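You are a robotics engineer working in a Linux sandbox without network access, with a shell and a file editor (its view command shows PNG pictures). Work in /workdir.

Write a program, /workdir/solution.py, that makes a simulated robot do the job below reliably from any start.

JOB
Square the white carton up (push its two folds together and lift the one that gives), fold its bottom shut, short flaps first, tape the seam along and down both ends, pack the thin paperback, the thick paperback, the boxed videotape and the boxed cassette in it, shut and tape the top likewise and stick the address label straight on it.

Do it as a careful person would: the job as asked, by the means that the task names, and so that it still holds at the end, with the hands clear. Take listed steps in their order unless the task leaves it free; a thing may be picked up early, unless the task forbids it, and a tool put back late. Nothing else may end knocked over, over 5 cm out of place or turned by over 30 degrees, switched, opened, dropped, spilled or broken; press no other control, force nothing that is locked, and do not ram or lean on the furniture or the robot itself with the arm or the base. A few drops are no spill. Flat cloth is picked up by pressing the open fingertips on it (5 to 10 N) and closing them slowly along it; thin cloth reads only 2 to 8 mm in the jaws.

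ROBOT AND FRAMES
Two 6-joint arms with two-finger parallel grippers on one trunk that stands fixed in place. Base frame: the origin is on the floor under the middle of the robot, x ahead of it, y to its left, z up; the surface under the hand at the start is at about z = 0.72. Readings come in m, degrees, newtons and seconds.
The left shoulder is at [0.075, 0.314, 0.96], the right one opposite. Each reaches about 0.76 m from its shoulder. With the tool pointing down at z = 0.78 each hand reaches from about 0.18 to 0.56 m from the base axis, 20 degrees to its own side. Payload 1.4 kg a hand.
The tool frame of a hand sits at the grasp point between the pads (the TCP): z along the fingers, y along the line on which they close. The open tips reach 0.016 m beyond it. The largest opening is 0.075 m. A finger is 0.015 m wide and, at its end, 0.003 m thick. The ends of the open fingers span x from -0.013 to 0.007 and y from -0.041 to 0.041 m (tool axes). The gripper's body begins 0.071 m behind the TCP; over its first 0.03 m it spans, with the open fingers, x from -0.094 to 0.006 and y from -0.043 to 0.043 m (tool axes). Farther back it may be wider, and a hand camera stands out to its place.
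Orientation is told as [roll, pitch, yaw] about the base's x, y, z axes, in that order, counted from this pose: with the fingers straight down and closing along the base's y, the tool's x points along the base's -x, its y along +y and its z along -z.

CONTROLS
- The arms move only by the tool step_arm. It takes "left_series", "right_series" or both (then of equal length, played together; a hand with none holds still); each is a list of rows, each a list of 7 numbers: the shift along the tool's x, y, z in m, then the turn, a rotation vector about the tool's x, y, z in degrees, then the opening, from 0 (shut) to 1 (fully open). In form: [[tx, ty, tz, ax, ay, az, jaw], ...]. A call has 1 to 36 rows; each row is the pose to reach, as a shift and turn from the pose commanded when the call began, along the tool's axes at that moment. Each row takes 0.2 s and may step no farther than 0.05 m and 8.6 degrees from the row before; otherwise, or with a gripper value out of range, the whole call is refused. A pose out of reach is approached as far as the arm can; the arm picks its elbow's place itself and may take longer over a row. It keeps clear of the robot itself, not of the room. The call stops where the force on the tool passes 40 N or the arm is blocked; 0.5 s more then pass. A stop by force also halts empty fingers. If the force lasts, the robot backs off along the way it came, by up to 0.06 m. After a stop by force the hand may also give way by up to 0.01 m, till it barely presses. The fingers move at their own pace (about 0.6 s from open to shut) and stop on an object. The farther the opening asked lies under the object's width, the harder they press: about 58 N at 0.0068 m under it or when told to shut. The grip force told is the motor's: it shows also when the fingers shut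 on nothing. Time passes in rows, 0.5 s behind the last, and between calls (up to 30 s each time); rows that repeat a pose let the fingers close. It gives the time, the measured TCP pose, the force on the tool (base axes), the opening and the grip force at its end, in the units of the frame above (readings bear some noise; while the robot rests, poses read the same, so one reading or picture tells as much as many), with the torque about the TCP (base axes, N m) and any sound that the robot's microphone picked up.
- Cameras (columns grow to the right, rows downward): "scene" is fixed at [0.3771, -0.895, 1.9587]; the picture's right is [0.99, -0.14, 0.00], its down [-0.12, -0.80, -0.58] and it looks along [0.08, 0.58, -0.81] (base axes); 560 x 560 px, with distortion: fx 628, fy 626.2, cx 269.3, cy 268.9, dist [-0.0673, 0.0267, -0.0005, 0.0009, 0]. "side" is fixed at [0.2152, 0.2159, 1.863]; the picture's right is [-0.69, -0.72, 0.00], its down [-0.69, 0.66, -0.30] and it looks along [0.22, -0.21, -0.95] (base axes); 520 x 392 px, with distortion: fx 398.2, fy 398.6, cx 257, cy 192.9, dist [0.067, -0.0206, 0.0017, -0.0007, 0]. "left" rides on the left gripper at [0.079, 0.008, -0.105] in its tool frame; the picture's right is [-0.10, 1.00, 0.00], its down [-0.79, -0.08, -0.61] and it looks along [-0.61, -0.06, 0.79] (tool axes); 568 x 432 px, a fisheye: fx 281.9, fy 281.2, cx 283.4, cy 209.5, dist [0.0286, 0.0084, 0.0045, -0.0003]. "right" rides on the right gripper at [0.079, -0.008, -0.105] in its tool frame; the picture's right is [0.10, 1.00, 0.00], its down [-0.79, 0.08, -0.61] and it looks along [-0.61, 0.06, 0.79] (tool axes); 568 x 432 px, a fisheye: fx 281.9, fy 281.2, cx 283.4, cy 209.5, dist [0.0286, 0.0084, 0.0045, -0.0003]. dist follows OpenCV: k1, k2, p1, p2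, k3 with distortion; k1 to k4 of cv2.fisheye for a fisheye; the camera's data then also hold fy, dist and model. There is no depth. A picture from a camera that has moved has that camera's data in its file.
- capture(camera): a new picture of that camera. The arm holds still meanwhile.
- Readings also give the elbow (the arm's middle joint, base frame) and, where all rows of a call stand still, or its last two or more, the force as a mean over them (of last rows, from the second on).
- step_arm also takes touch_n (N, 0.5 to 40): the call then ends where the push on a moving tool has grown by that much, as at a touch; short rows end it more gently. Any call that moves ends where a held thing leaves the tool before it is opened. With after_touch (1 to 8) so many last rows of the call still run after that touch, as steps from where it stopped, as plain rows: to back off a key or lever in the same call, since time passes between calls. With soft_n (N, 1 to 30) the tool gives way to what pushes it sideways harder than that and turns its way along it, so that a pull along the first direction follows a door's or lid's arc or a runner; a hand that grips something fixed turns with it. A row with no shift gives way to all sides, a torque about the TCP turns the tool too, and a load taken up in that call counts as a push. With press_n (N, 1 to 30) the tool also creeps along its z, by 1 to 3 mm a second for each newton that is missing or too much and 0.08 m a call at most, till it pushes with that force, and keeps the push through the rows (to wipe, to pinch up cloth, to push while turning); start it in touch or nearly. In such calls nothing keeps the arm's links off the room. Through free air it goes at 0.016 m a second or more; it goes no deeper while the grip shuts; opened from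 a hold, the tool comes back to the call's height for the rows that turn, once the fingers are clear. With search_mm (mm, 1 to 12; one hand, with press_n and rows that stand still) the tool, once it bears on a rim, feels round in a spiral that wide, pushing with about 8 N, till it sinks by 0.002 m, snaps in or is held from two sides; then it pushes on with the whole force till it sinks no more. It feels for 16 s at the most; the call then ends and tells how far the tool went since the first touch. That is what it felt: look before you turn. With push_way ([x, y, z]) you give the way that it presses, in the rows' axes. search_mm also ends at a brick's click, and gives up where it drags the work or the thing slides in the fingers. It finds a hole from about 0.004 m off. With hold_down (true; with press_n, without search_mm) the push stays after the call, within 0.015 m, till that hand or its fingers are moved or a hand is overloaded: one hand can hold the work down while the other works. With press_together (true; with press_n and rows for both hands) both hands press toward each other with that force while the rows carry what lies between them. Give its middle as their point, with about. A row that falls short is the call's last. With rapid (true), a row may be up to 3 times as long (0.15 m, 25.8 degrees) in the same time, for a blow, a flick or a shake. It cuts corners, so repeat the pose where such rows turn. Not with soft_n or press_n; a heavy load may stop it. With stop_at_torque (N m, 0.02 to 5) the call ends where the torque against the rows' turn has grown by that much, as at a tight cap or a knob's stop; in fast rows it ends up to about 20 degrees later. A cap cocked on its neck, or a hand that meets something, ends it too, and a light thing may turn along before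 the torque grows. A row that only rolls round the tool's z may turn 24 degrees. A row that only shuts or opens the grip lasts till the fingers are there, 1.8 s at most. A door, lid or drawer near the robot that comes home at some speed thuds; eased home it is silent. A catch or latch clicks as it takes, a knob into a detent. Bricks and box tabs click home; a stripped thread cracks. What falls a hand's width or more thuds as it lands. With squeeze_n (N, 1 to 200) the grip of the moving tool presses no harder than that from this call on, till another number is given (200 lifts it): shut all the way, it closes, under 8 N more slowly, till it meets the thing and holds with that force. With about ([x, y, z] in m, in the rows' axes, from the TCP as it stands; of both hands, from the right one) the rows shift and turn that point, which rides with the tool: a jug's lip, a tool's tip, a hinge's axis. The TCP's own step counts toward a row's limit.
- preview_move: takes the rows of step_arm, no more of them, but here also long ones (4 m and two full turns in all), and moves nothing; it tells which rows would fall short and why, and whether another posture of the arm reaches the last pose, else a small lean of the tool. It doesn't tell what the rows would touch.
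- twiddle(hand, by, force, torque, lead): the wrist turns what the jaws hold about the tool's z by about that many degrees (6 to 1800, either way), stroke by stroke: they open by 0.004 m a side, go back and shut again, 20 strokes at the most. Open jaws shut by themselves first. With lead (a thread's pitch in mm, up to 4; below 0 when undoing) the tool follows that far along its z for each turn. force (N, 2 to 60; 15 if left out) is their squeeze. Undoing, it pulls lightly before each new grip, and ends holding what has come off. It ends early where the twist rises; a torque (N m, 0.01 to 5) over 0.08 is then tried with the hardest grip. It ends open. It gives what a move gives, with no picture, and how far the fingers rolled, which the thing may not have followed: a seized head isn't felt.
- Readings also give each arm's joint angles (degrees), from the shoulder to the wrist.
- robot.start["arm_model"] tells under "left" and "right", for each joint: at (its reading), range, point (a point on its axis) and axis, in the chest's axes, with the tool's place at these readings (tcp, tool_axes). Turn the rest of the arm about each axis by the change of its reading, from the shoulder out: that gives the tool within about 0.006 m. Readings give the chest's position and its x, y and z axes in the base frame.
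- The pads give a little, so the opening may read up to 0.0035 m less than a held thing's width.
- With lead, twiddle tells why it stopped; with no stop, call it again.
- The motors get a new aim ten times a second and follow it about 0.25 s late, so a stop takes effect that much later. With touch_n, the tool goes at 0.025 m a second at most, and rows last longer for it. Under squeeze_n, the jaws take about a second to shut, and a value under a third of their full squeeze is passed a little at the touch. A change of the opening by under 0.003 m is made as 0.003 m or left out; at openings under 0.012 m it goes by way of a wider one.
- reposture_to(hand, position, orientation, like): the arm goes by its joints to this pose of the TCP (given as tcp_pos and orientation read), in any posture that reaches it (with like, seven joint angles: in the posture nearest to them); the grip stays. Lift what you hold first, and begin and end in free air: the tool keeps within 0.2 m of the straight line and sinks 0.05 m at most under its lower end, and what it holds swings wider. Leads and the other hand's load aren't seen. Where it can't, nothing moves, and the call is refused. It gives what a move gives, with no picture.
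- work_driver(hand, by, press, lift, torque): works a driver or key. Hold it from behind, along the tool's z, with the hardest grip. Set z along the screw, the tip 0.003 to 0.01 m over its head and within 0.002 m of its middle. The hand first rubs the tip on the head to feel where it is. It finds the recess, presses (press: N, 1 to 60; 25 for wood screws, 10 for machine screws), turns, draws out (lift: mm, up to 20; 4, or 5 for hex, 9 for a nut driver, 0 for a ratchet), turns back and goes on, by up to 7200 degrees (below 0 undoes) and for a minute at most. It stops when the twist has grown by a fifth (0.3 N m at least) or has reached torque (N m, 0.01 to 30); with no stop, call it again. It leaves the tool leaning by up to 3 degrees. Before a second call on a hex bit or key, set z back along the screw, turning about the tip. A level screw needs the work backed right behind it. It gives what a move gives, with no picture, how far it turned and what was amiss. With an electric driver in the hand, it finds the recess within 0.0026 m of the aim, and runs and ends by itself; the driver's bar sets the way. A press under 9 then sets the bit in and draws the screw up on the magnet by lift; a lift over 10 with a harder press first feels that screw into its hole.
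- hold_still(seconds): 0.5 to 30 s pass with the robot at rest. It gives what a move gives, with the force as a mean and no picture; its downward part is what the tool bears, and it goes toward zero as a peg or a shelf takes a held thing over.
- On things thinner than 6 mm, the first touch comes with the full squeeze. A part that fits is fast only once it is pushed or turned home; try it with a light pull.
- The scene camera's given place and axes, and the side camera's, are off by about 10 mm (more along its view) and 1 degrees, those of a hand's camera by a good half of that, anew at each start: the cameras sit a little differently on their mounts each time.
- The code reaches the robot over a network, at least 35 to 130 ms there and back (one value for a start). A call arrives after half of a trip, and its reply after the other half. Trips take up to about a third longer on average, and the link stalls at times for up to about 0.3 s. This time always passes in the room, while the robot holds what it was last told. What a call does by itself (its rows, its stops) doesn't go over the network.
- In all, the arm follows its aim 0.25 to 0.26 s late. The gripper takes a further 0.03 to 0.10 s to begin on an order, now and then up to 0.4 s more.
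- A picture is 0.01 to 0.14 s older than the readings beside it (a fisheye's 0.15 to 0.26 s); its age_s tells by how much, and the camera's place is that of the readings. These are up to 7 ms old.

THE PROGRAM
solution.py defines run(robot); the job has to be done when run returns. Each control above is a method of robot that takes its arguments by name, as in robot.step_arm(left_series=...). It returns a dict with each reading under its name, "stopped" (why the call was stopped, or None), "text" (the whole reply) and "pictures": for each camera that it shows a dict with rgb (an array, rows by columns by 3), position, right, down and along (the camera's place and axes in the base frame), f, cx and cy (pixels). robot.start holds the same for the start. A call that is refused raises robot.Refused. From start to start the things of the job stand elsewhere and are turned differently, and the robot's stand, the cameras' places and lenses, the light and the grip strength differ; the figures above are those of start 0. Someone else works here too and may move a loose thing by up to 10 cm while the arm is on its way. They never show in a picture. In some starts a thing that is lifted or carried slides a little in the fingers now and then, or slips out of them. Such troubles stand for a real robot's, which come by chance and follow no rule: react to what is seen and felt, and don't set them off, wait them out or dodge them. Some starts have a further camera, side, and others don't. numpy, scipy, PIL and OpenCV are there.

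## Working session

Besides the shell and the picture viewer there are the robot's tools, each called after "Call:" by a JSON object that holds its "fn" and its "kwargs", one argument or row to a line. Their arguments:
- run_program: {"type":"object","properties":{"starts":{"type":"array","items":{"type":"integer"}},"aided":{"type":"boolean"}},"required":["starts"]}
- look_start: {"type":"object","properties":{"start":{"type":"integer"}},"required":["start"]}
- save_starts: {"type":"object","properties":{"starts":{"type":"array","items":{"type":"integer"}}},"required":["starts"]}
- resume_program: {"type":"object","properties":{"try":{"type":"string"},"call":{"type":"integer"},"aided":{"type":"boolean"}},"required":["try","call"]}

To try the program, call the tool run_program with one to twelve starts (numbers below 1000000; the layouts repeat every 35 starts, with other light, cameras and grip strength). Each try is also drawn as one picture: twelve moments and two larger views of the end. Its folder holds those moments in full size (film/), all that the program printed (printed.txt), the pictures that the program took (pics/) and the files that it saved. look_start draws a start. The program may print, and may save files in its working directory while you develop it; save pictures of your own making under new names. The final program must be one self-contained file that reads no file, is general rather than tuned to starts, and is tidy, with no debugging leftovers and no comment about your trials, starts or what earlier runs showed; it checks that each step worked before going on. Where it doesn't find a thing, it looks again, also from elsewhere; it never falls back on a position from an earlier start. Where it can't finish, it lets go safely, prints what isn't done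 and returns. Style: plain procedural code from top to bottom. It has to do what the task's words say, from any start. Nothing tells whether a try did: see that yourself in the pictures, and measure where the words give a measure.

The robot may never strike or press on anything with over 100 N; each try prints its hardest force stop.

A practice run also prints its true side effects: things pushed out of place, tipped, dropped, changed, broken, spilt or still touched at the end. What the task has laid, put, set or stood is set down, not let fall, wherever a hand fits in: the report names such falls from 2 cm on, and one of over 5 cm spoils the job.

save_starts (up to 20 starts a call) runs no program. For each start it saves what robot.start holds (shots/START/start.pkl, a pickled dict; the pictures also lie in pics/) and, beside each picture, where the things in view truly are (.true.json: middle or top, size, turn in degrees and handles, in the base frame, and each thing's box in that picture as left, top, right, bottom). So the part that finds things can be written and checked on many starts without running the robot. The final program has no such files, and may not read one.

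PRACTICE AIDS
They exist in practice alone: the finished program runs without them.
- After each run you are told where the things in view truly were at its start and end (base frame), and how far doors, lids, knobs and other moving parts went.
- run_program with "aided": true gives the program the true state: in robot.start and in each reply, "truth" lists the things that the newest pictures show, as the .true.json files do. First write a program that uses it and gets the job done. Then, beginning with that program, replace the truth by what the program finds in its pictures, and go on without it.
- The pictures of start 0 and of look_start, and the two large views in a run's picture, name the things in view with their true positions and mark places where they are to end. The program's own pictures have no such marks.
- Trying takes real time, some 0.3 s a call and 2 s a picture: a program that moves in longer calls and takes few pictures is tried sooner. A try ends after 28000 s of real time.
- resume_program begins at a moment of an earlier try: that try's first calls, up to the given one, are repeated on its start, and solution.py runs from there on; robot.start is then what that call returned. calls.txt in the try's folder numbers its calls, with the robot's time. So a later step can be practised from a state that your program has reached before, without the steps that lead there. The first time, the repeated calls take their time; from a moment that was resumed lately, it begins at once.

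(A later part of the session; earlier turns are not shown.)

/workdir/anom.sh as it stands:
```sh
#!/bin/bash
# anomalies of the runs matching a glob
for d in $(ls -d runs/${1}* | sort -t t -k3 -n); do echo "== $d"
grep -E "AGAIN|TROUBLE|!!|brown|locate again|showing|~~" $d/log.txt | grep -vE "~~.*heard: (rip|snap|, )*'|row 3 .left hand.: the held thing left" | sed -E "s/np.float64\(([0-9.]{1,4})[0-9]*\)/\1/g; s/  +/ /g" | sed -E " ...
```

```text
truly, at the start (base frame, m): white carton middle [0.485, 0.079, 0.722], turned -65.0 degrees; thin paperback middle [0.416, 0.325, 0.782], turned 17.0 degrees; white carton inside top [0.433, 0.055, 0.798], turned -65.0 degrees; thick paperback middle [0.469, 0.341, 0.783], turned 17.0 degrees; boxed videotape middle [0.526, 0.358, 0.78], turned 17.0 degrees; boxed cassette middle [0.577, 0.374, 0.763], turned 17.0 degrees; address label middle [0.434, -0.424, 0.803], turned -80.0 degrees; white carton left bottom flap middle [0.382, 0.07, 0.728], turned to 0.0 degrees (shut 90.0, open 0.0); white carton front bottom flap middle [0.393, 0.037, 0.722], turned to 0.0 degrees (shut 90.0, open 0.0); white carton back bottom flap middle [0.456, -0.1, 0.731], turned to 0.0 degrees (shut 90.0, open 0.0); white carton left wall middle [0.471, 0.111, 0.728], turned to 2.0 degrees (shut 90.0, open 0.0); white carton back wall middle [0.548, -0.057, 0.731], turned to 178.0 degrees (shut 90.0, open 0.0); blue tape gun middle [0.471, -0.273, 0.757], turned 12.0 degrees; order rack middle [0.496, 0.349, 0.735], turned 17.0 degrees; white carton left top flap middle [0.559, 0.152, 0.728], turned to 0.0 degrees (shut 90.0, open 0.0); white carton front top flap middle [0.577, 0.122, 0.722], turned to 0.0 degrees (shut 90.0, open 0.0)
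truly, at the end (base frame, m): white carton middle [0.487, -0.032, 0.785], turned -96.0 degrees; address label middle [0.391, -0.021, 0.85], turned -6.0 degrees; white carton right top flap middle [0.403, -0.097, 0.844], turned to 89.9 degrees (shut 90.0, open 0.0); white carton left top flap middle [0.418, 0.049, 0.844], turned to 89.9 degrees (shut 90.0, open 0.0); white carton back top flap middle [0.372, -0.02, 0.848], turned to 90.2 degrees (shut 90.0, open 0.0); white carton right wall middle [0.399, -0.135, 0.785], turned to 89.7 degrees (shut 90.0, open 0.0); white carton left wall middle [0.422, 0.087, 0.785], turned to 89.7 degrees (shut 90.0, open 0.0); white carton front top flap middle [0.449, -0.028, 0.848], turned to 90.1 degrees (shut 90.0, open 0.0); white carton back wall middle [0.334, -0.016, 0.785], turned to 90.3 degrees (shut 90.0, open 0.0); blue tape gun middle [0.471, -0.275, 0.757], turned 12.0 degrees; label feeder middle [0.46, -0.42, 0.765], turned -80.0 degrees; taping board middle [0.486, -0.346, 0.724], turned -80.0 degrees; order rack middle [0.493, 0.348, 0.735], turned 17.0 degrees
truly, parts that move: white carton left bottom flap turns from 90 (shut) to 0 (open) degrees: 0 at the start, -1 to 104.1 on the way, 89.7 at the end; white carton front bottom flap turns from 90 (shut) to 0 (open) degrees: 0 at the start, -3.4 to 90.3 on the way, 90.1 at the end; white carton back bottom flap turns from 90 (shut) to 0 (open) degrees: 0 at the start, -29.4 to 90.3 on the way, 90 at the end; white carton left wall turns from 90 (shut) to 0 (open) degrees: 2 at the start, 2 to 135.1 on the way, 89.7 at the end; white carton back wall turns from 90 (shut) to 0 (open) degrees: 178 at the start, 45 to 178 on the way, 90.3 at the end; white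 carton left top flap turns from 90 (shut) to 0 (open) degrees: 0 at the start, -3 to 94.1 on the way, 89.9 at the end; white carton front top flap turns from 90 (shut) to 0 (open) degrees: 0 at the start, -16.6 to 90.3 on the way, 90.1 at the end; white carton right bottom flap turns from 90 (shut) to 0 (open) degrees: -0 at the start, -0 to 122.1 on the way, 89.7 at the end
The carton is packed, taped and labelled.

start 172: the program ran to its end; ended at 1151 s after 800 calls; force stops 0; side effects: none; picture: runs/133_start172/film.png
truly, at the start (base frame, m): white carton middle [0.445, 0.045, 0.722], turned -90.0 degrees; thin paperback middle [0.392, 0.43, 0.782], turned -64.0 degrees; white carton inside top [0.387, 0.045, 0.798], turned -90.0 degrees; thick paperback middle [0.417, 0.38, 0.783], turned -64.0 degrees; boxed videotape middle [0.443, 0.327, 0.78], turned -64.0 degrees; boxed cassette middle [0.466, 0.279, 0.763], turned -64.0 degrees; address label middle [0.395, -0.448, 0.803], turned -90.0 degrees; white carton back bottom flap middle [0.343, -0.105, 0.731], turned to 0.0 degrees (shut 90.0, open 0.0); white carton front bottom flap middle [0.343, 0.045, 0.722], turned to 0.0 degrees (shut 90.0, open 0.0); white carton left bottom flap middle [0.347, 0.08, 0.728], turned to 0.0 degrees (shut 90.0, open 0.0); order rack middle [0.429, 0.355, 0.735], turned -64.0 degrees; white carton back wall middle [0.444, -0.105, 0.731], turned to 178.0 degrees (shut 90.0, open 0.0); white carton left wall middle [0.445, 0.08, 0.728], turned to 2.0 degrees (shut 90.0, open 0.0); white carton left top flap middle [0.542, 0.08, 0.728], turned to 0.0 degrees (shut 90.0, open 0.0); white carton back top flap middle [0.546, -0.105, 0.731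], turned to 0.0 degrees (shut 90.0, open 0.0); white carton front top flap middle [0.546, 0.045, 0.722], turned to 0.0 degrees (shut 90.0, open 0.0)
truly, at the end (base frame, m): white carton middle [0.494, -0.029, 0.785], turned -94.0 degrees; address label middle [0.396, -0.023, 0.85], turned -4.0 degrees; white carton right top flap middle [0.413, -0.098, 0.844], turned to 89.9 degrees (shut 90.0, open 0.0); white carton left top flap middle [0.423, 0.049, 0.844], turned to 89.9 degrees (shut 90.0, open 0.0); white carton back top flap middle [0.379, -0.022, 0.848], turned to 90.2 degrees (shut 90.0, open 0.0); white carton right wall middle [0.41, -0.136, 0.785], turned to 89.7 degrees (shut 90.0, open 0.0); white carton left wall middle [0.425, 0.087, 0.785], turned to 89.7 degrees (shut 90.0, open 0.0); white carton front top flap middle [0.456, -0.027, 0.848], turned to 90.1 degrees (shut 90.0, open 0.0); white carton back wall middle [0.341, -0.02, 0.785], turned to 90.3 degrees (shut 90.0, open 0.0); blue tape gun middle [0.457, -0.307, 0.757], turned 2.0 degrees; order rack middle [0.429, 0.355, 0.735], turned -64.0 degrees; label feeder middle [0.421, -0.448, 0.765], turned -90.0 degrees; taping board middle [0.46, -0.38, 0.724], turned -90.0 degrees
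truly, parts that move: white carton back bottom flap turns from 90 (shut) to 0 (open) degrees: 0 at the start, -14.3 to 90.3 on the way, 90 at the end; white carton front bottom flap turns from 90 (shut) to 0 (open) degrees: 0 at the start, -1.5 to 90.3 on the way, 90 at the end; white carton left bottom flap turns from 90 (shut) to 0 (open) degrees: 0 at the start, 0 to 102.7 on the way, 89.7 at the end; white carton back wall turns from 90 (shut) to 0 (open) degrees: 178 at the start, 45 to 178 on the way, 90.3 at the end; white carton left wall turns from 90 (shut) to 0 (open) degrees: 2 at the start, 2 to 135 on the way, 89.7 at the end; white carton left top flap turns from 90 (shut) to 0 (open) degrees: 0 at the start, 0 to 94.1 on the way, 89.9 at the end; white carton back top flap turns from 90 (shut) to 0 (open) degrees: 0 at the start, -1.8 to 90.3 on the way, 90.2 at the end; white carton front top flap turns from 90 (shut) to 0 (open) degrees: 0 at the start, -13 to 90.3 on the way, 90.1 at the end
The carton is packed, taped and labelled.

start 173: the program ran to its end; ended at 1217 s after 818 calls; force stops 0; side effects: none; picture: runs/133_start173/film.png
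truly, at the start (base frame, m): white carton middle [0.495, 0.045, 0.722], turned -90.0 degrees; thin paperback middle [0.619, 0.301, 0.782], turned 148.0 degrees; white carton inside top [0.437, 0.045, 0.798], turned -90.0 degrees; thick paperback middle [0.572, 0.331, 0.783], turned 148.0 degrees; boxed videotape middle [0.521, 0.363, 0.78], turned 148.0 degrees; boxed cassette middle [0.477, 0.391, 0.763], turned 148.0 degrees; address label middle [0.445, -0.448, 0.803], turned -90.0 degrees; white carton back bottom flap middle [0.393, -0.105, 0.731], turned to 0.0 degrees (shut 90.0, open 0.0); white carton front bottom flap middle [0.393, 0.045, 0.722], turned to 0.0 degrees (shut 90.0, open 0.0); white carton left bottom flap middle [0.397, 0.08, 0.728], turned to 0.0 degrees (shut 90.0, open 0.0); white carton back wall middle [0.494, -0.105, 0.731], turned to 178.0 degrees (shut 90.0, open 0.0); white carton left wall middle [0.495, 0.08, 0.728], turned to 2.0 degrees (shut 90.0, open 0.0); white carton back top flap middle [0.596, -0.105, 0.731], turned to 0.0 degrees (shut 90.0, open 0.0); blue tape gun middle [0.508, -0.306, 0.757], turned 2.0 degrees; white carton front top flap middle [0.596, 0.045, 0.722], turned to 0.0 degrees (shut 90.0, open 0.0); white carton left top flap middle [0.592, 0.08, 0.728], turned to 0.0 degrees (shut 90.0, open 0.0)
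truly, at the end (base frame, m): white carton middle [0.526, -0.032, 0.785], turned -93.0 degrees; address label middle [0.434, -0.027, 0.85], turned -4.0 degrees; white carton right top flap middle [0.445, -0.101, 0.844], turned to 89.9 degrees (shut 90.0, open 0.0); white carton back top flap middle [0.411, -0.026, 0.848], turned to 90.2 degrees (shut 90.0, open 0.0); white carton left top flap middle [0.454, 0.046, 0.844], turned to 89.9 degrees (shut 90.0, open 0.0); white carton right wall middle [0.442, -0.139, 0.785], turned to 89.7 degrees (shut 90.0, open 0.0); white carton left wall middle [0.456, 0.084, 0.785], turned to 89.7 degrees (shut 90.0, open 0.0); white carton back wall middle [0.373, -0.023, 0.785], turned to 90.3 degrees (shut 90.0, open 0.0); white carton front top flap middle [0.488, -0.03, 0.848], turned to 90.1 degrees (shut 90.0, open 0.0); blue tape gun middle [0.505, -0.308, 0.757], turned 1.0 degrees; label feeder middle [0.471, -0.448, 0.765], turned -90.0 degrees; taping board middle [0.51, -0.38, 0.724], turned -90.0 degrees; order rack middle [0.548, 0.347, 0.735], turned 146.0 degrees
truly, parts that move: white carton back bottom flap turns from 90 (shut) to 0 (open) degrees: 0 at the start, -23.3 to 90.3 on the way, 90 at the end; white carton front bottom flap turns from 90 (shut) to 0 (open) degrees: 0 at the start, -3.3 to 90.3 on the way, 90.2 at the end; white carton left bottom flap turns from 90 (shut) to 0 (open) degrees: 0 at the start, 0 to 106.7 on the way, 89.7 at the end; white carton back wall turns from 90 (shut) to 0 (open) degrees: 178 at the start, 45 to 178 on the way, 90.3 at the end; white carton left wall turns from 90 (shut) to 0 (open) degrees: 2 at the start, 2 to 135.1 on the way, 89.7 at the end; white carton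 back top flap turns from 90 (shut) to 0 (open) degrees: 0 at the start, -1.5 to 90.3 on the way, 90.2 at the end; white carton front top flap turns from 90 (shut) to 0 (open) degrees: 0 at the start, -16.2 to 90.3 on the way, 90.1 at the end; white carton left top flap turns from 90 (shut) to 0 (open) degrees: 0 at the start, 0 to 94.1 on the way, 89.9 at the end
The carton is packed, taped and labelled.

start 174: the program ran to its end; ended at 1069 s after 764 calls; force stops 0; side effects: none; picture: runs/133_start174/film.png
truly, at the start (base frame, m): white carton middle [0.422, 0.023, 0.722], turned -3.0 degrees; thin paperback middle [0.488, 0.314, 0.782], turned -170.0 degrees; white carton inside top [0.419, -0.034, 0.798], turned -3.0 degrees; thick paperback middle [0.433, 0.304, 0.783], turned -170.0 degrees; boxed videotape middle [0.375, 0.294, 0.78], turned -170.0 degrees; boxed cassette middle [0.323, 0.284, 0.763], turned -170.0 degrees; address label middle [0.402, -0.511, 0.803], turned -87.0 degrees; white carton left top flap middle [0.391, 0.122, 0.728], turned to 0.0 degrees (shut 90.0, open 0.0); white carton left bottom flap middle [0.382, -0.072, 0.728], turned to 0.0 degrees (shut 90.0, open 0.0); white carton front top flap middle [0.426, 0.125, 0.722], turned to 0.0 degrees (shut 90.0, open 0.0); white carton left wall middle [0.387, 0.025, 0.728], turned to 2.0 degrees (shut 90.0, open 0.0); white carton front bottom flap middle [0.417, -0.078, 0.722], turned to 0.0 degrees (shut 90.0, open 0.0); order rack middle [0.406, 0.299, 0.735], turned -170.0 degrees; white carton back top flap middle [0.576, 0.118, 0.731], turned to 0.0 degrees (shut 90.0, open 0.0); white carton back wall middle [0.571, 0.016, 0.731], turned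 to 178.0 degrees (shut 90.0, open 0.0); white carton back bottom flap middle [0.567, -0.085, 0.731], turned to 0.0 degrees (shut 90.0, open 0.0)
truly, at the end (base frame, m): white carton middle [0.497, -0.028, 0.785], turned -95.0 degrees; address label middle [0.396, -0.019, 0.85], turned -5.0 degrees; white carton right top flap middle [0.414, -0.095, 0.844], turned to 89.8 degrees (shut 90.0, open 0.0); white carton left top flap middle [0.426, 0.052, 0.844], turned to 89.8 degrees (shut 90.0, open 0.0); white carton back top flap middle [0.381, -0.018, 0.848], turned to 90.2 degrees (shut 90.0, open 0.0); white carton right wall middle [0.41, -0.133, 0.785], turned to 89.8 degrees (shut 90.0, open 0.0); white carton left wall middle [0.429, 0.09, 0.785], turned to 89.8 degrees (shut 90.0, open 0.0); white carton front top flap middle [0.458, -0.025, 0.848], turned to 90.1 degrees (shut 90.0, open 0.0); white carton back wall middle [0.343, -0.015, 0.785], turned to 90.2 degrees (shut 90.0, open 0.0); order rack middle [0.406, 0.299, 0.735], turned -170.0 degrees; blue tape gun middle [0.457, -0.365, 0.757], turned 4.0 degrees; taping board middle [0.464, -0.44, 0.724], turned -87.0 degrees; label feeder middle [0.428, -0.51, 0.765], turned -87.0 degrees
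truly, parts that move: white carton left top flap turns from 90 (shut) to 0 (open) degrees: 0 at the start, 0 to 94.1 on the way, 89.8 at the end; white carton left bottom flap turns from 90 (shut) to 0 (open) degrees: 0 at the start, 0 to 109.1 on the way, 89.7 at the end; white carton front top flap turns from 90 (shut) to 0 (open) degrees: 0 at the start, -10.3 to 90.3 on the way, 90.1 at the end; white carton left wall turns from 90 (shut) to 0 (open) degrees: 2 at the start, 2 to 135.1 on the way, 89.8 at the end; white carton front bottom flap turns from 90 (shut) to 0 (open) degrees: 0 at the start, -0.6 to 90.3 on the way, 90.1 at the end; white carton back top flap turns from 90 (shut) to 0 (open) degrees: 0 at the start, -1.5 to 90.3 on the way, 90.2 at the end; white carton back wall turns from 90 (shut) to 0 (open) degrees: 178 at the start, 45 to 178 on the way, 90.2 at the end; white carton back bottom flap turns from 90 (shut) to 0 (open) degrees: 0 at the start, -18.3 to 90.3 on the way, 90 at the end
The carton is packed, taped and labelled.

start 175: the program ran to its end; ended at 1109 s after 778 calls; force stops 0; side effects: none; picture: runs/133_start175/film.png
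truly, at the start (base frame, m): white carton middle [0.461, 0.038, 0.722], turned -67.0 degrees; thin paperback middle [0.429, 0.401, 0.782], turned -59.0 degrees; white carton inside top [0.409, 0.016, 0.798], turned -67.0 degrees; thick paperback middle [0.457, 0.353, 0.783], turned -59.0 degrees; boxed videotape middle [0.488, 0.302, 0.78], turned -59.0 degrees; boxed cassette middle [0.515, 0.257, 0.763], turned -59.0 degrees; address label middle [0.405, -0.487, 0.803], turned -84.0 degrees; white carton left bottom flap middle [0.358, 0.032, 0.728], turned to 0.0 degrees (shut 90.0, open 0.0); white carton front bottom flap middle [0.368, -0.002, 0.722], turned to 0.0 degrees (shut 90.0, open 0.0); white carton back bottom flap middle [0.428, -0.14, 0.731], turned to 0.0 degrees (shut 90.0, open 0.0); white carton right bottom flap middle [0.445, -0.17, 0.724], turned to -0.0 degrees (shut 90.0, open 0.0); white carton left wall middle [0.447, 0.071, 0.728], turned to 2.0 degrees (shut 90.0, open 0.0); white carton back wall middle [0.521, -0.099, 0.731], turned to 178.0 degrees (shut 90.0, open 0.0); white carton right wall middle [0.535, -0.132, 0.724], turned to 2.0 degrees (shut 90.0, open 0.0); order rack middle [0.472, 0.329, 0.735], turned -59.0 degrees; white carton left top flap middle [0.537, 0.109, 0.728], turned to 0.0 degrees (shut 90.0, open 0.0)
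truly, at the end (base frame, m): white carton middle [0.497, -0.026, 0.785], turned -95.0 degrees; address label middle [0.399, -0.009, 0.85], turned -7.0 degrees; white carton right top flap middle [0.413, -0.092, 0.844], turned to 89.9 degrees (shut 90.0, open 0.0); white carton left top flap middle [0.427, 0.054, 0.844], turned to 89.9 degrees (shut 90.0, open 0.0); white carton back top flap middle [0.382, -0.016, 0.848], turned to 90.2 degrees (shut 90.0, open 0.0); white carton right wall middle [0.409, -0.13, 0.785], turned to 89.5 degrees (shut 90.0, open 0.0); white carton left wall middle [0.431, 0.092, 0.785], turned to 89.5 degrees (shut 90.0, open 0.0); white carton front top flap middle [0.459, -0.022, 0.848], turned to 90.1 degrees (shut 90.0, open 0.0); white carton back wall middle [0.344, -0.012, 0.785], turned to 90.5 degrees (shut 90.0, open 0.0); blue tape gun middle [0.452, -0.341, 0.757], turned 8.0 degrees; order rack middle [0.472, 0.329, 0.735], turned -59.0 degrees; taping board middle [0.463, -0.413, 0.724], turned -84.0 degrees; label feeder middle [0.431, -0.484, 0.765], turned -84.0 degrees
truly, parts that move: white carton left bottom flap turns from 90 (shut) to 0 (open) degrees: 0 at the start, 0 to 107.4 on the way, 89.7 at the end; white carton front bottom flap turns from 90 (shut) to 0 (open) degrees: 0 at the start, -2 to 90.3 on the way, 90.1 at the end; white carton back bottom flap turns from 90 (shut) to 0 (open) degrees: 0 at the start, -12.3 to 90.3 on the way, 90 at the end; white carton right bottom flap turns from 90 (shut) to 0 (open) degrees: -0 at the start, -0 to 120.4 on the way, 89.7 at the end; white carton left wall turns from 90 (shut) to 0 (open) degrees: 2 at the start, 2 to 135.1 on the way, 89.5 at the end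; white carton back wall turns from 90 (shut) to 0 (open) degrees: 178 at the start, 45 to 178 on the way, 90.5 at the end; white carton right wall turns from 90 (shut) to 0 (open) degrees: 2 at the start, 2 to 135.1 on the way, 89.5 at the end; white carton left top flap turns from 90 (shut) to 0 (open) degrees: 0 at the start, 0 to 94.1 on the way, 89.9 at the end
The carton is packed, taped and labelled.

start 176: the program ran to its end; ended at 1065 s after 777 calls; force stops 0; side effects: none; picture: runs/133_start176/film.png
truly, at the start (base frame, m): white carton middle [0.446, 0.051, 0.722], turned -84.0 degrees; thin paperback middle [0.518, 0.333, 0.782], turned 118.0 degrees; white carton inside top [0.389, 0.045, 0.798], turned -84.0 degrees; thick paperback middle [0.491, 0.382, 0.783], turned 118.0 degrees; boxed videotape middle [0.463, 0.435, 0.78], turned 118.0 degrees; boxed cassette middle [0.438, 0.481, 0.763], turned 118.0 degrees; address label middle [0.443, -0.47, 0.803], turned -72.0 degrees; white carton back bottom flap middle [0.361, -0.108, 0.731], turned to 0.0 degrees (shut 90.0, open 0.0); white carton front bottom flap middle [0.345, 0.041, 0.722], turned to 0.0 degrees (shut 90.0, open 0.0); white carton right bottom flap middle [0.368, -0.143, 0.724], turned to -0.0 degrees (shut 90.0, open 0.0); white carton left bottom flap middle [0.345, 0.076, 0.728], turned to 0.0 degrees (shut 90.0, open 0.0); white carton back wall middle [0.461, -0.098, 0.731], turned to 178.0 degrees (shut 90.0, open 0.0); white carton right wall middle [0.465, -0.133, 0.724], turned to 2.0 degrees (shut 90.0, open 0.0); white carton left wall middle [0.442, 0.086, 0.728], turned to 2.0 degrees (shut 90.0, open 0.0); white carton back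 top flap middle [0.562, -0.087, 0.731], turned to 0.0 degrees (shut 90.0, open 0.0); white carton right top flap middle [0.562, -0.123, 0.724], turned to -0.0 degrees (shut 90.0, open 0.0)
truly, at the end (base frame, m): white carton middle [0.498, -0.027, 0.785], turned -91.0 degrees; address label middle [0.401, -0.026, 0.85], turned -1.0 degrees; white carton right top flap middle [0.42, -0.099, 0.844], turned to 89.8 degrees (shut 90.0, open 0.0); white carton back top flap middle [0.382, -0.025, 0.848], turned to 90.1 degrees (shut 90.0, open 0.0); white carton right wall middle [0.419, -0.137, 0.785], turned to 89.9 degrees (shut 90.0, open 0.0); white carton left top flap middle [0.422, 0.048, 0.844], turned to 89.8 degrees (shut 90.0, open 0.0); white carton front top flap middle [0.46, -0.026, 0.848], turned to 90.1 degrees (shut 90.0, open 0.0); white carton left wall middle [0.423, 0.086, 0.785], turned to 89.9 degrees (shut 90.0, open 0.0); white carton back wall middle [0.344, -0.024, 0.785], turned to 90.1 degrees (shut 90.0, open 0.0); blue tape gun middle [0.458, -0.319, 0.757], turned 19.0 degrees; taping board middle [0.485, -0.386, 0.724], turned -72.0 degrees; order rack middle [0.478, 0.407, 0.735], turned 118.0 degrees; label feeder middle [0.468, -0.462, 0.765], turned -72.0 degrees
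truly, parts that move: white carton back bottom flap turns from 90 (shut) to 0 (open) degrees: 0 at the start, -19.8 to 90.3 on the way, 90 at the end; white carton front bottom flap turns from 90 (shut) to 0 (open) degrees: 0 at the start, -3.3 to 90.3 on the way, 90.1 at the end; white carton right bottom flap turns from 90 (shut) to 0 (open) degrees: -0 at the start, -0 to 122.1 on the way, 89.7 at the end; white carton left bottom flap turns from 90 (shut) to 0 (open) degrees: 0 at the start, -1.3 to 105 on the way, 89.7 at the end; white carton back wall turns from 90 (shut) to 0 (open) degrees: 178 at the start, 45 to 178 on the way, 90.1 at the end; white carton right wall turns from 90 (shut) to 0 (open) degrees: 2 at the start, 2 to 135.1 on the way, 89.9 at the end; white carton left wall turns from 90 (shut) to 0 (open) degrees: 2 at the start, 2 to 135.1 on the way, 89.9 at the end; white carton back top flap turns from 90 (shut) to 0 (open) degrees: 0 at the start, -1.4 to 90.3 on the way, 90.1 at the end
The carton is packed, taped and labelled.

start 177: the program ran to its end; ended at 707 s after 462 calls; force stops 0; side effects: none; picture: runs/133_start177/film.png
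truly, at the start (base frame, m): white carton middle [0.395, 0.095, 0.722], turned -90.0 degrees; thin paperback middle [0.354, 0.474, 0.782], turned -88.0 degrees; white carton inside top [0.337, 0.095, 0.798], turned -90.0 degrees; thick paperback middle [0.356, 0.418, 0.783], turned -88.0 degrees; boxed videotape middle [0.358, 0.358, 0.78], turned -88.0 degrees; boxed cassette middle [0.361, 0.305, 0.763], turned -88.0 degrees; address label middle [0.345, -0.398, 0.803], turned -90.0 degrees; white carton back bottom flap middle [0.293, -0.055, 0.731], turned to 0.0 degrees (shut 90.0, open 0.0); white carton front bottom flap middle [0.293, 0.095, 0.722], turned to 0.0 degrees (shut 90.0, open 0.0); white carton back wall middle [0.394, -0.055, 0.731], turned to 178.0 degrees (shut 90.0, open 0.0); white carton left bottom flap middle [0.297, 0.13, 0.728], turned to 0.0 degrees (shut 90.0, open 0.0); order rack middle [0.357, 0.39, 0.735], turned -88.0 degrees; white carton left wall middle [0.395, 0.13, 0.728], turned to 2.0 degrees (shut 90.0, open 0.0); white carton back top flap middle [0.496, -0.055, 0.731], turned to 0.0 degrees (shut 90.0, open 0.0); white carton left top flap middle [0.492, 0.13, 0.728], turned to 0.0 degrees (shut 90.0, open 0.0); white carton front top flap middle [0.496, 0.095, 0.722], turned to 0.0 degrees (shut 90.0, open 0.0)
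truly, at the end (base frame, m): white carton middle [0.474, 0.097, 0.722], turned -90.0 degrees; thin paperback middle [0.354, 0.474, 0.782], turned -88.0 degrees; white carton inside top [0.417, 0.098, 0.798], turned -90.0 degrees; thick paperback middle [0.356, 0.418, 0.783], turned -88.0 degrees; boxed videotape middle [0.358, 0.358, 0.78], turned -88.0 degrees; boxed cassette middle [0.361, 0.305, 0.763], turned -88.0 degrees; address label middle [0.345, -0.399, 0.803], turned -90.0 degrees; blue tape gun middle [0.405, -0.27, 0.757], turned -4.0 degrees; white carton left bottom flap middle [0.377, 0.133, 0.728], turned to 0.0 degrees (shut 90.0, open 0.0); white carton front bottom flap middle [0.372, 0.098, 0.722], turned to 0.2 degrees (shut 90.0, open 0.0); white carton right bottom flap middle [0.375, -0.087, 0.724], turned to -0.0 degrees (shut 90.0, open 0.0); label feeder middle [0.371, -0.399, 0.765], turned -90.0 degrees; white carton back bottom flap middle [0.372, -0.052, 0.731], turned to 0.0 degrees (shut 90.0, open 0.0); taping board middle [0.41, -0.331, 0.724], turned -90.0 degrees; white carton left wall middle [0.474, 0.133, 0.728], turned to 2.0 degrees (shut 90.0, open 0.0); order rack middle [0.357, 0.39, 0.735], turned -88.0 degrees
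truly, parts that move: white carton back bottom flap turns from 90 (shut) to 0 (open) degrees: 0 at the start, 0 to 0 on the way, 0 at the end; white carton front bottom flap turns from 90 (shut) to 0 (open) degrees: 0 at the start, 0 to 0.2 on the way, 0.2 at the end; white carton back wall turns from 90 (shut) to 0 (open) degrees: 178 at the start, 178 to 178 on the way, 178 at the end; white carton left bottom flap turns from 90 (shut) to 0 (open) degrees: 0 at the start, 0 to 0 on the way, 0 at the end; white carton left wall turns from 90 (shut) to 0 (open) degrees: 2 at the start, 2 to 2 on the way, 2 at the end; white carton back top flap turns from 90 (shut) to 0 (open) degrees: 0 at the start, 0 to 0.5 on the way, 0.4 at the end; white carton left top flap turns from 90 (shut) to 0 (open) degrees: 0 at the start, 0 to 0.3 on the way, 0.2 at the end; white carton front top flap turns from 90 (shut) to 0 (open) degrees: 0 at the start, 0 to 0.1 on the way, 0.1 at the end
Stopped: the carton is not squared up. Not done: square the carton up, stand the carton bottom up, crease the near bottom flap, fold the short bottom flaps, fold the long bottom flaps, tape the bottom, lay the carton down, stand the carton on its bottom, pack the thin paperback, pack the thick paperback, pack the boxed videotape, pack the boxed cassette, crease the near top flap, fold the short top flaps, fold the long top flaps, tape the top, put the tape gun back, stick the label on.

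start 178: the program ran to its end; ended at 1095 s after 774 calls; force stops 0; side effects: none; picture: runs/133_start178/film.png
truly, at the start (base frame, m): white carton middle [0.452, -0.087, 0.722], turned -86.0 degrees; thin paperback middle [0.428, 0.308, 0.782], turned -31.0 degrees; white carton inside top [0.395, -0.092, 0.798], turned -86.0 degrees; thick paperback middle [0.476, 0.28, 0.783], turned -31.0 degrees; boxed videotape middle [0.527, 0.249, 0.78], turned -31.0 degrees; boxed cassette middle [0.573, 0.223, 0.763], turned -31.0 degrees; address label middle [0.419, -0.56, 0.803], turned -85.0 degrees; white carton front bottom flap middle [0.351, -0.095, 0.722], turned to 0.0 degrees (shut 90.0, open 0.0); white carton left bottom flap middle [0.352, -0.06, 0.728], turned to 0.0 degrees (shut 90.0, open 0.0); white carton back bottom flap middle [0.362, -0.245, 0.731], turned to 0.0 degrees (shut 90.0, open 0.0); white carton left wall middle [0.449, -0.052, 0.728], turned to 2.0 degrees (shut 90.0, open 0.0); white carton back wall middle [0.463, -0.237, 0.731], turned to 178.0 degrees (shut 90.0, open 0.0); white carton left top flap middle [0.546, -0.045, 0.728], turned to 0.0 degrees (shut 90.0, open 0.0); white carton front top flap middle [0.553, -0.08, 0.722], turned to 0.0 degrees (shut 90.0, open 0.0); white carton back top flap middle [0.564, -0.229, 0.731], turned to 0.0 degrees (shut 90.0, open 0.0); blue tape gun middle [0.47, -0.413, 0.757], turned 7.0 degrees
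truly, at the end (base frame, m): white carton middle [0.5, -0.031, 0.785], turned -95.0 degrees; address label middle [0.404, -0.027, 0.85], turned -5.0 degrees; white carton right top flap middle [0.417, -0.098, 0.844], turned to 89.8 degrees (shut 90.0, open 0.0); white carton left top flap middle [0.429, 0.049, 0.844], turned to 89.8 degrees (shut 90.0, open 0.0); white carton back top flap middle [0.385, -0.022, 0.848], turned to 90.2 degrees (shut 90.0, open 0.0); white carton right wall middle [0.414, -0.136, 0.785], turned to 89.8 degrees (shut 90.0, open 0.0); white carton left wall middle [0.432, 0.087, 0.785], turned to 89.8 degrees (shut 90.0, open 0.0); white carton front top flap middle [0.462, -0.028, 0.848], turned to 90.1 degrees (shut 90.0, open 0.0); white carton back wall middle [0.347, -0.019, 0.785], turned to 90.2 degrees (shut 90.0, open 0.0); order rack middle [0.5, 0.266, 0.735], turned -30.0 degrees; blue tape gun middle [0.464, -0.414, 0.757], turned 7.0 degrees; taping board middle [0.478, -0.487, 0.724], turned -85.0 degrees; label feeder middle [0.445, -0.558, 0.765], turned -85.0 degrees
truly, parts that move: white carton front bottom flap turns from 90 (shut) to 0 (open) degrees: 0 at the start, -1.5 to 90.3 on the way, 90.1 at the end; white carton left bottom flap turns from 90 (shut) to 0 (open) degrees: 0 at the start, 0 to 105.8 on the way, 89.7 at the end; white carton back bottom flap turns from 90 (shut) to 0 (open) degrees: 0 at the start, -12.6 to 90.3 on the way, 90 at the end; white carton left wall turns from 90 (shut) to 0 (open) degrees: 2 at the start, 2 to 135.1 on the way, 89.8 at the end; white carton back wall turns from 90 (shut) to 0 (open) degrees: 178 at the start, 45 to 178 on the way, 90.2 at the end; white carton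 left top flap turns from 90 (shut) to 0 (open) degrees: 0 at the start, 0 to 94 on the way, 89.8 at the end; white carton front top flap turns from 90 (shut) to 0 (open) degrees: 0 at the start, -13.7 to 90.3 on the way, 90.1 at the end; white carton back top flap turns from 90 (shut) to 0 (open) degrees: 0 at the start, -1.5 to 90.3 on the way, 90.2 at the end
The carton is packed, taped and labelled.

start 179: the program ran to its end; ended at 1305 s after 893 calls; force stops 1, the hardest at 47 N; side effects: none; picture: runs/133_start179/film.png
truly, at the start (base frame, m): white carton middle [0.453, 0.102, 0.722], turned -101.0 degrees; thin paperback middle [0.474, 0.432, 0.782], turned -22.0 degrees; white carton inside top [0.397, 0.113, 0.798], turned -101.0 degrees; thick paperback middle [0.526, 0.411, 0.783], turned -22.0 degrees; boxed videotape middle [0.581, 0.388, 0.78], turned -22.0 degrees; boxed cassette middle [0.63, 0.368, 0.763], turned -22.0 degrees; address label middle [0.398, -0.471, 0.803], turned -92.0 degrees; white carton back bottom flap middle [0.324, -0.025, 0.731], turned to 0.0 degrees (shut 90.0, open 0.0); white carton back wall middle [0.423, -0.045, 0.731], turned to 178.0 degrees (shut 90.0, open 0.0); white carton front bottom flap middle [0.353, 0.122, 0.722], turned to 0.0 degrees (shut 90.0, open 0.0); white carton left bottom flap middle [0.364, 0.155, 0.728], turned to 0.0 degrees (shut 90.0, open 0.0); white carton left wall middle [0.46, 0.136, 0.728], turned to 2.0 degrees (shut 90.0, open 0.0); white carton back top flap middle [0.523, -0.065, 0.731], turned to 0.0 degrees (shut 90.0, open 0.0); white carton front top flap middle [0.552, 0.082, 0.722], turned to 0.0 degrees (shut 90.0, open 0.0);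 white carton left top flap middle [0.555, 0.117, 0.728], turned to 0.0 degrees (shut 90.0, open 0.0); blue tape gun middle [0.468, -0.331, 0.757], turned 0.0 degrees
truly, at the end (base frame, m): white carton middle [0.489, -0.057, 0.785], turned -94.0 degrees; address label middle [0.397, -0.049, 0.85], turned -4.0 degrees; white carton right top flap middle [0.407, -0.125, 0.844], turned to 89.8 degrees (shut 90.0, open 0.0); white carton back top flap middle [0.373, -0.049, 0.848], turned to 90.1 degrees (shut 90.0, open 0.0); white carton right wall middle [0.404, -0.163, 0.785], turned to 89.8 degrees (shut 90.0, open 0.0); white carton front top flap middle [0.451, -0.054, 0.848], turned to 90.1 degrees (shut 90.0, open 0.0); white carton left top flap middle [0.417, 0.022, 0.844], turned to 89.8 degrees (shut 90.0, open 0.0); white carton back wall middle [0.335, -0.046, 0.785], turned to 90.2 degrees (shut 90.0, open 0.0); white carton left wall middle [0.42, 0.06, 0.785], turned to 89.8 degrees (shut 90.0, open 0.0); blue tape gun middle [0.46, -0.331, 0.757], turned -1.0 degrees; label feeder middle [0.424, -0.472, 0.765], turned -92.0 degrees; taping board middle [0.466, -0.405, 0.724], turned -92.0 degrees; order rack middle [0.549, 0.402, 0.735], turned -28.0 degrees
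truly, parts that move: white carton back bottom flap turns from 90 (shut) to 0 (open) degrees: 0 at the start, -16.4 to 90.3 on the way, 90 at the end; white carton back wall turns from 90 (shut) to 0 (open) degrees: 178 at the start, 45 to 178 on the way, 90.2 at the end; white carton front bottom flap turns from 90 (shut) to 0 (open) degrees: 0 at the start, -3.4 to 90.3 on the way, 90 at the end; white carton left bottom flap turns from 90 (shut) to 0 (open) degrees: 0 at the start, -1.9 to 104.4 on the way, 89.7 at the end; white carton left wall turns from 90 (shut) to 0 (open) degrees: 2 at the start, 2 to 135 on the way, 89.8 at the end; white carton back top flap turns from 90 (shut) to 0 (open) degrees: 0 at the start, -15.4 to 90.3 on the way, 90.1 at the end; white carton front top flap turns from 90 (shut) to 0 (open) degrees: 0 at the start, -13.4 to 90.3 on the way, 90.1 at the end; white carton left top flap turns from 90 (shut) to 0 (open) degrees: 0 at the start, -2.8 to 94.1 on the way, 89.8 at the end
The carton is packed, taped and labelled.
```

```bash
cd /workdir; ./anom.sh 133; grep -h -E "^   (down|above)" runs/133_*/log.txt | awk '{print $1}' | sort | uniq -c; grep -h -E "^   down" runs/133_*/log.txt | cut -c8-28 | tr '\n' ' '
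```

```text
== runs/133_start170
 brown [1.0, 1.0, 1.0]| brown [1.0, 1.0, 1.0]| showing 0.0|
== runs/133_start171
 brown [1.0, 1.0, 1.0]| brown [1.0, 1.0, 1.0]| showing 0.0|
== runs/133_start172
 brown [1.0, 1.0, 1.0]| !! call 596 row 6 (right hand): the held thing left the tool| AGAIN the right hand lost what it held| brown [1.0, 1.0, 1.0]| showing 0.0|
== runs/133_start173
 brown [1.0, 1.0, 1.0]| brown [1.0, 1.0, 1.0]| showing 0.0|
== runs/133_start174
 brown [1.0, 1.0, 1.0]| brown [1.0, 1.0, 1.0]| showing 0.0|
== runs/133_start175
 brown [1.0, 1.0, 1.0]| brown [1.0, 1.0, 1.0]| showing 0.0|
== runs/133_start176
 brown [1.0, 1.0, 1.0]| brown [1.0, 1.0, 1.0]| showing 0.0|
== runs/133_start177
 TROUBLE the carton is not squared up|
== runs/133_start178
 brown [1.0, 1.0, 1.0]| brown [1.0, 1.0, 1.0]| showing 0.0|
== runs/133_start179
 brown [1.0, 1.0, 1.0]| !! call 330 row 33 (left hand): passed its limit at 47 N (the readings are from after the stop)| AGAIN the left arm met something on its way| brown [1.0, 1.0, 1.0]| showing 0.0|
== runs/133_start200
 !! call 287 row 5 (right hand): the held thing left the tool| AGAIN the right hand lost what it held| brown [1.0, 1.0, 1.0]| brown [1.0, 1.0, 1.0]| showing 0.0|
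== runs/133_start204
 brown [1.0, 1.0, 1.0]| brown [1.0, 1.0, 1.0]| showing 0.0|
     47 above
     47 down
 [0. 1. 6.] [-0.7  0.  [1. 0. 8.] [-0.4  0.  [-0.  0.  7.] [-0.5   [-1.  1.  4.] [-0.3   [ 1. -2.  5.] [0.9 0  [0. 3. 6.] [-0.8  0.  [ 1. -0.  6.] [-0.5   [ 0. -2.  7.] [ 0.    [-0.  0.  5.] [-0.5   [ 1. -0.  4.] [-1.1   [-1.  1.  5.] [ 0.1   [-1.  1.  6.] [-1.6   [-1.  0.  7.] [-3.    [-2.  1.  9.] [-1.3   [-1.  1.  8.] [-0.7   [-1. -0.  7.] [-0.7   [0. 0. 6.] [-0.4  0.  [ 0. -1.  6.] [-1.7   [-1. -0.  7.] [-0.3   [-1. -1.  5.] [-0.2   [-0. -0.  6.] [0.2 0  [ 0. -1.  5.] [-0.6   [-1.  0.  6.] [-0.1   [-1.  2.  9.] [-0.8   [-2.  0.  8.] [-0.5   [ 0. -4.  8.] [ 0.5   [-0. -1.  7.] [ 0.3   [-3.  2.  8.] [-1.    [-1.  1.  6.] [-0.2   [1. 0. 7.] [0.3 0.1   [ 1. -0.  5.] [ 0.3   [ 1. -0.  5.] [-0.7   [-0.  2.  6.] [-1.6   [-5. -6. 69.] [ 1.5   [ 2. -2.  3.] [-0.4   [0. 1. 8.] [0.3 0.2   [-1.  2.  7.] [ 1.5   [ 1. -1.  7.] [-0.4   [-2.  1.  9.] [-1.4   [1. 1. 6.] [-0.5  0.  [2. 0. 4.] [-0.3 -0.  [-1. -2.  7.] [-1.1   [ 1. -0.  9.] [-1.1   [-0.  1.  6.] [-0.2   [-2.  1.  6.] [0.2 0  [0. 1. 5.] [-0.4 -0.  [-1.  1.  5.] [-1.2  
```

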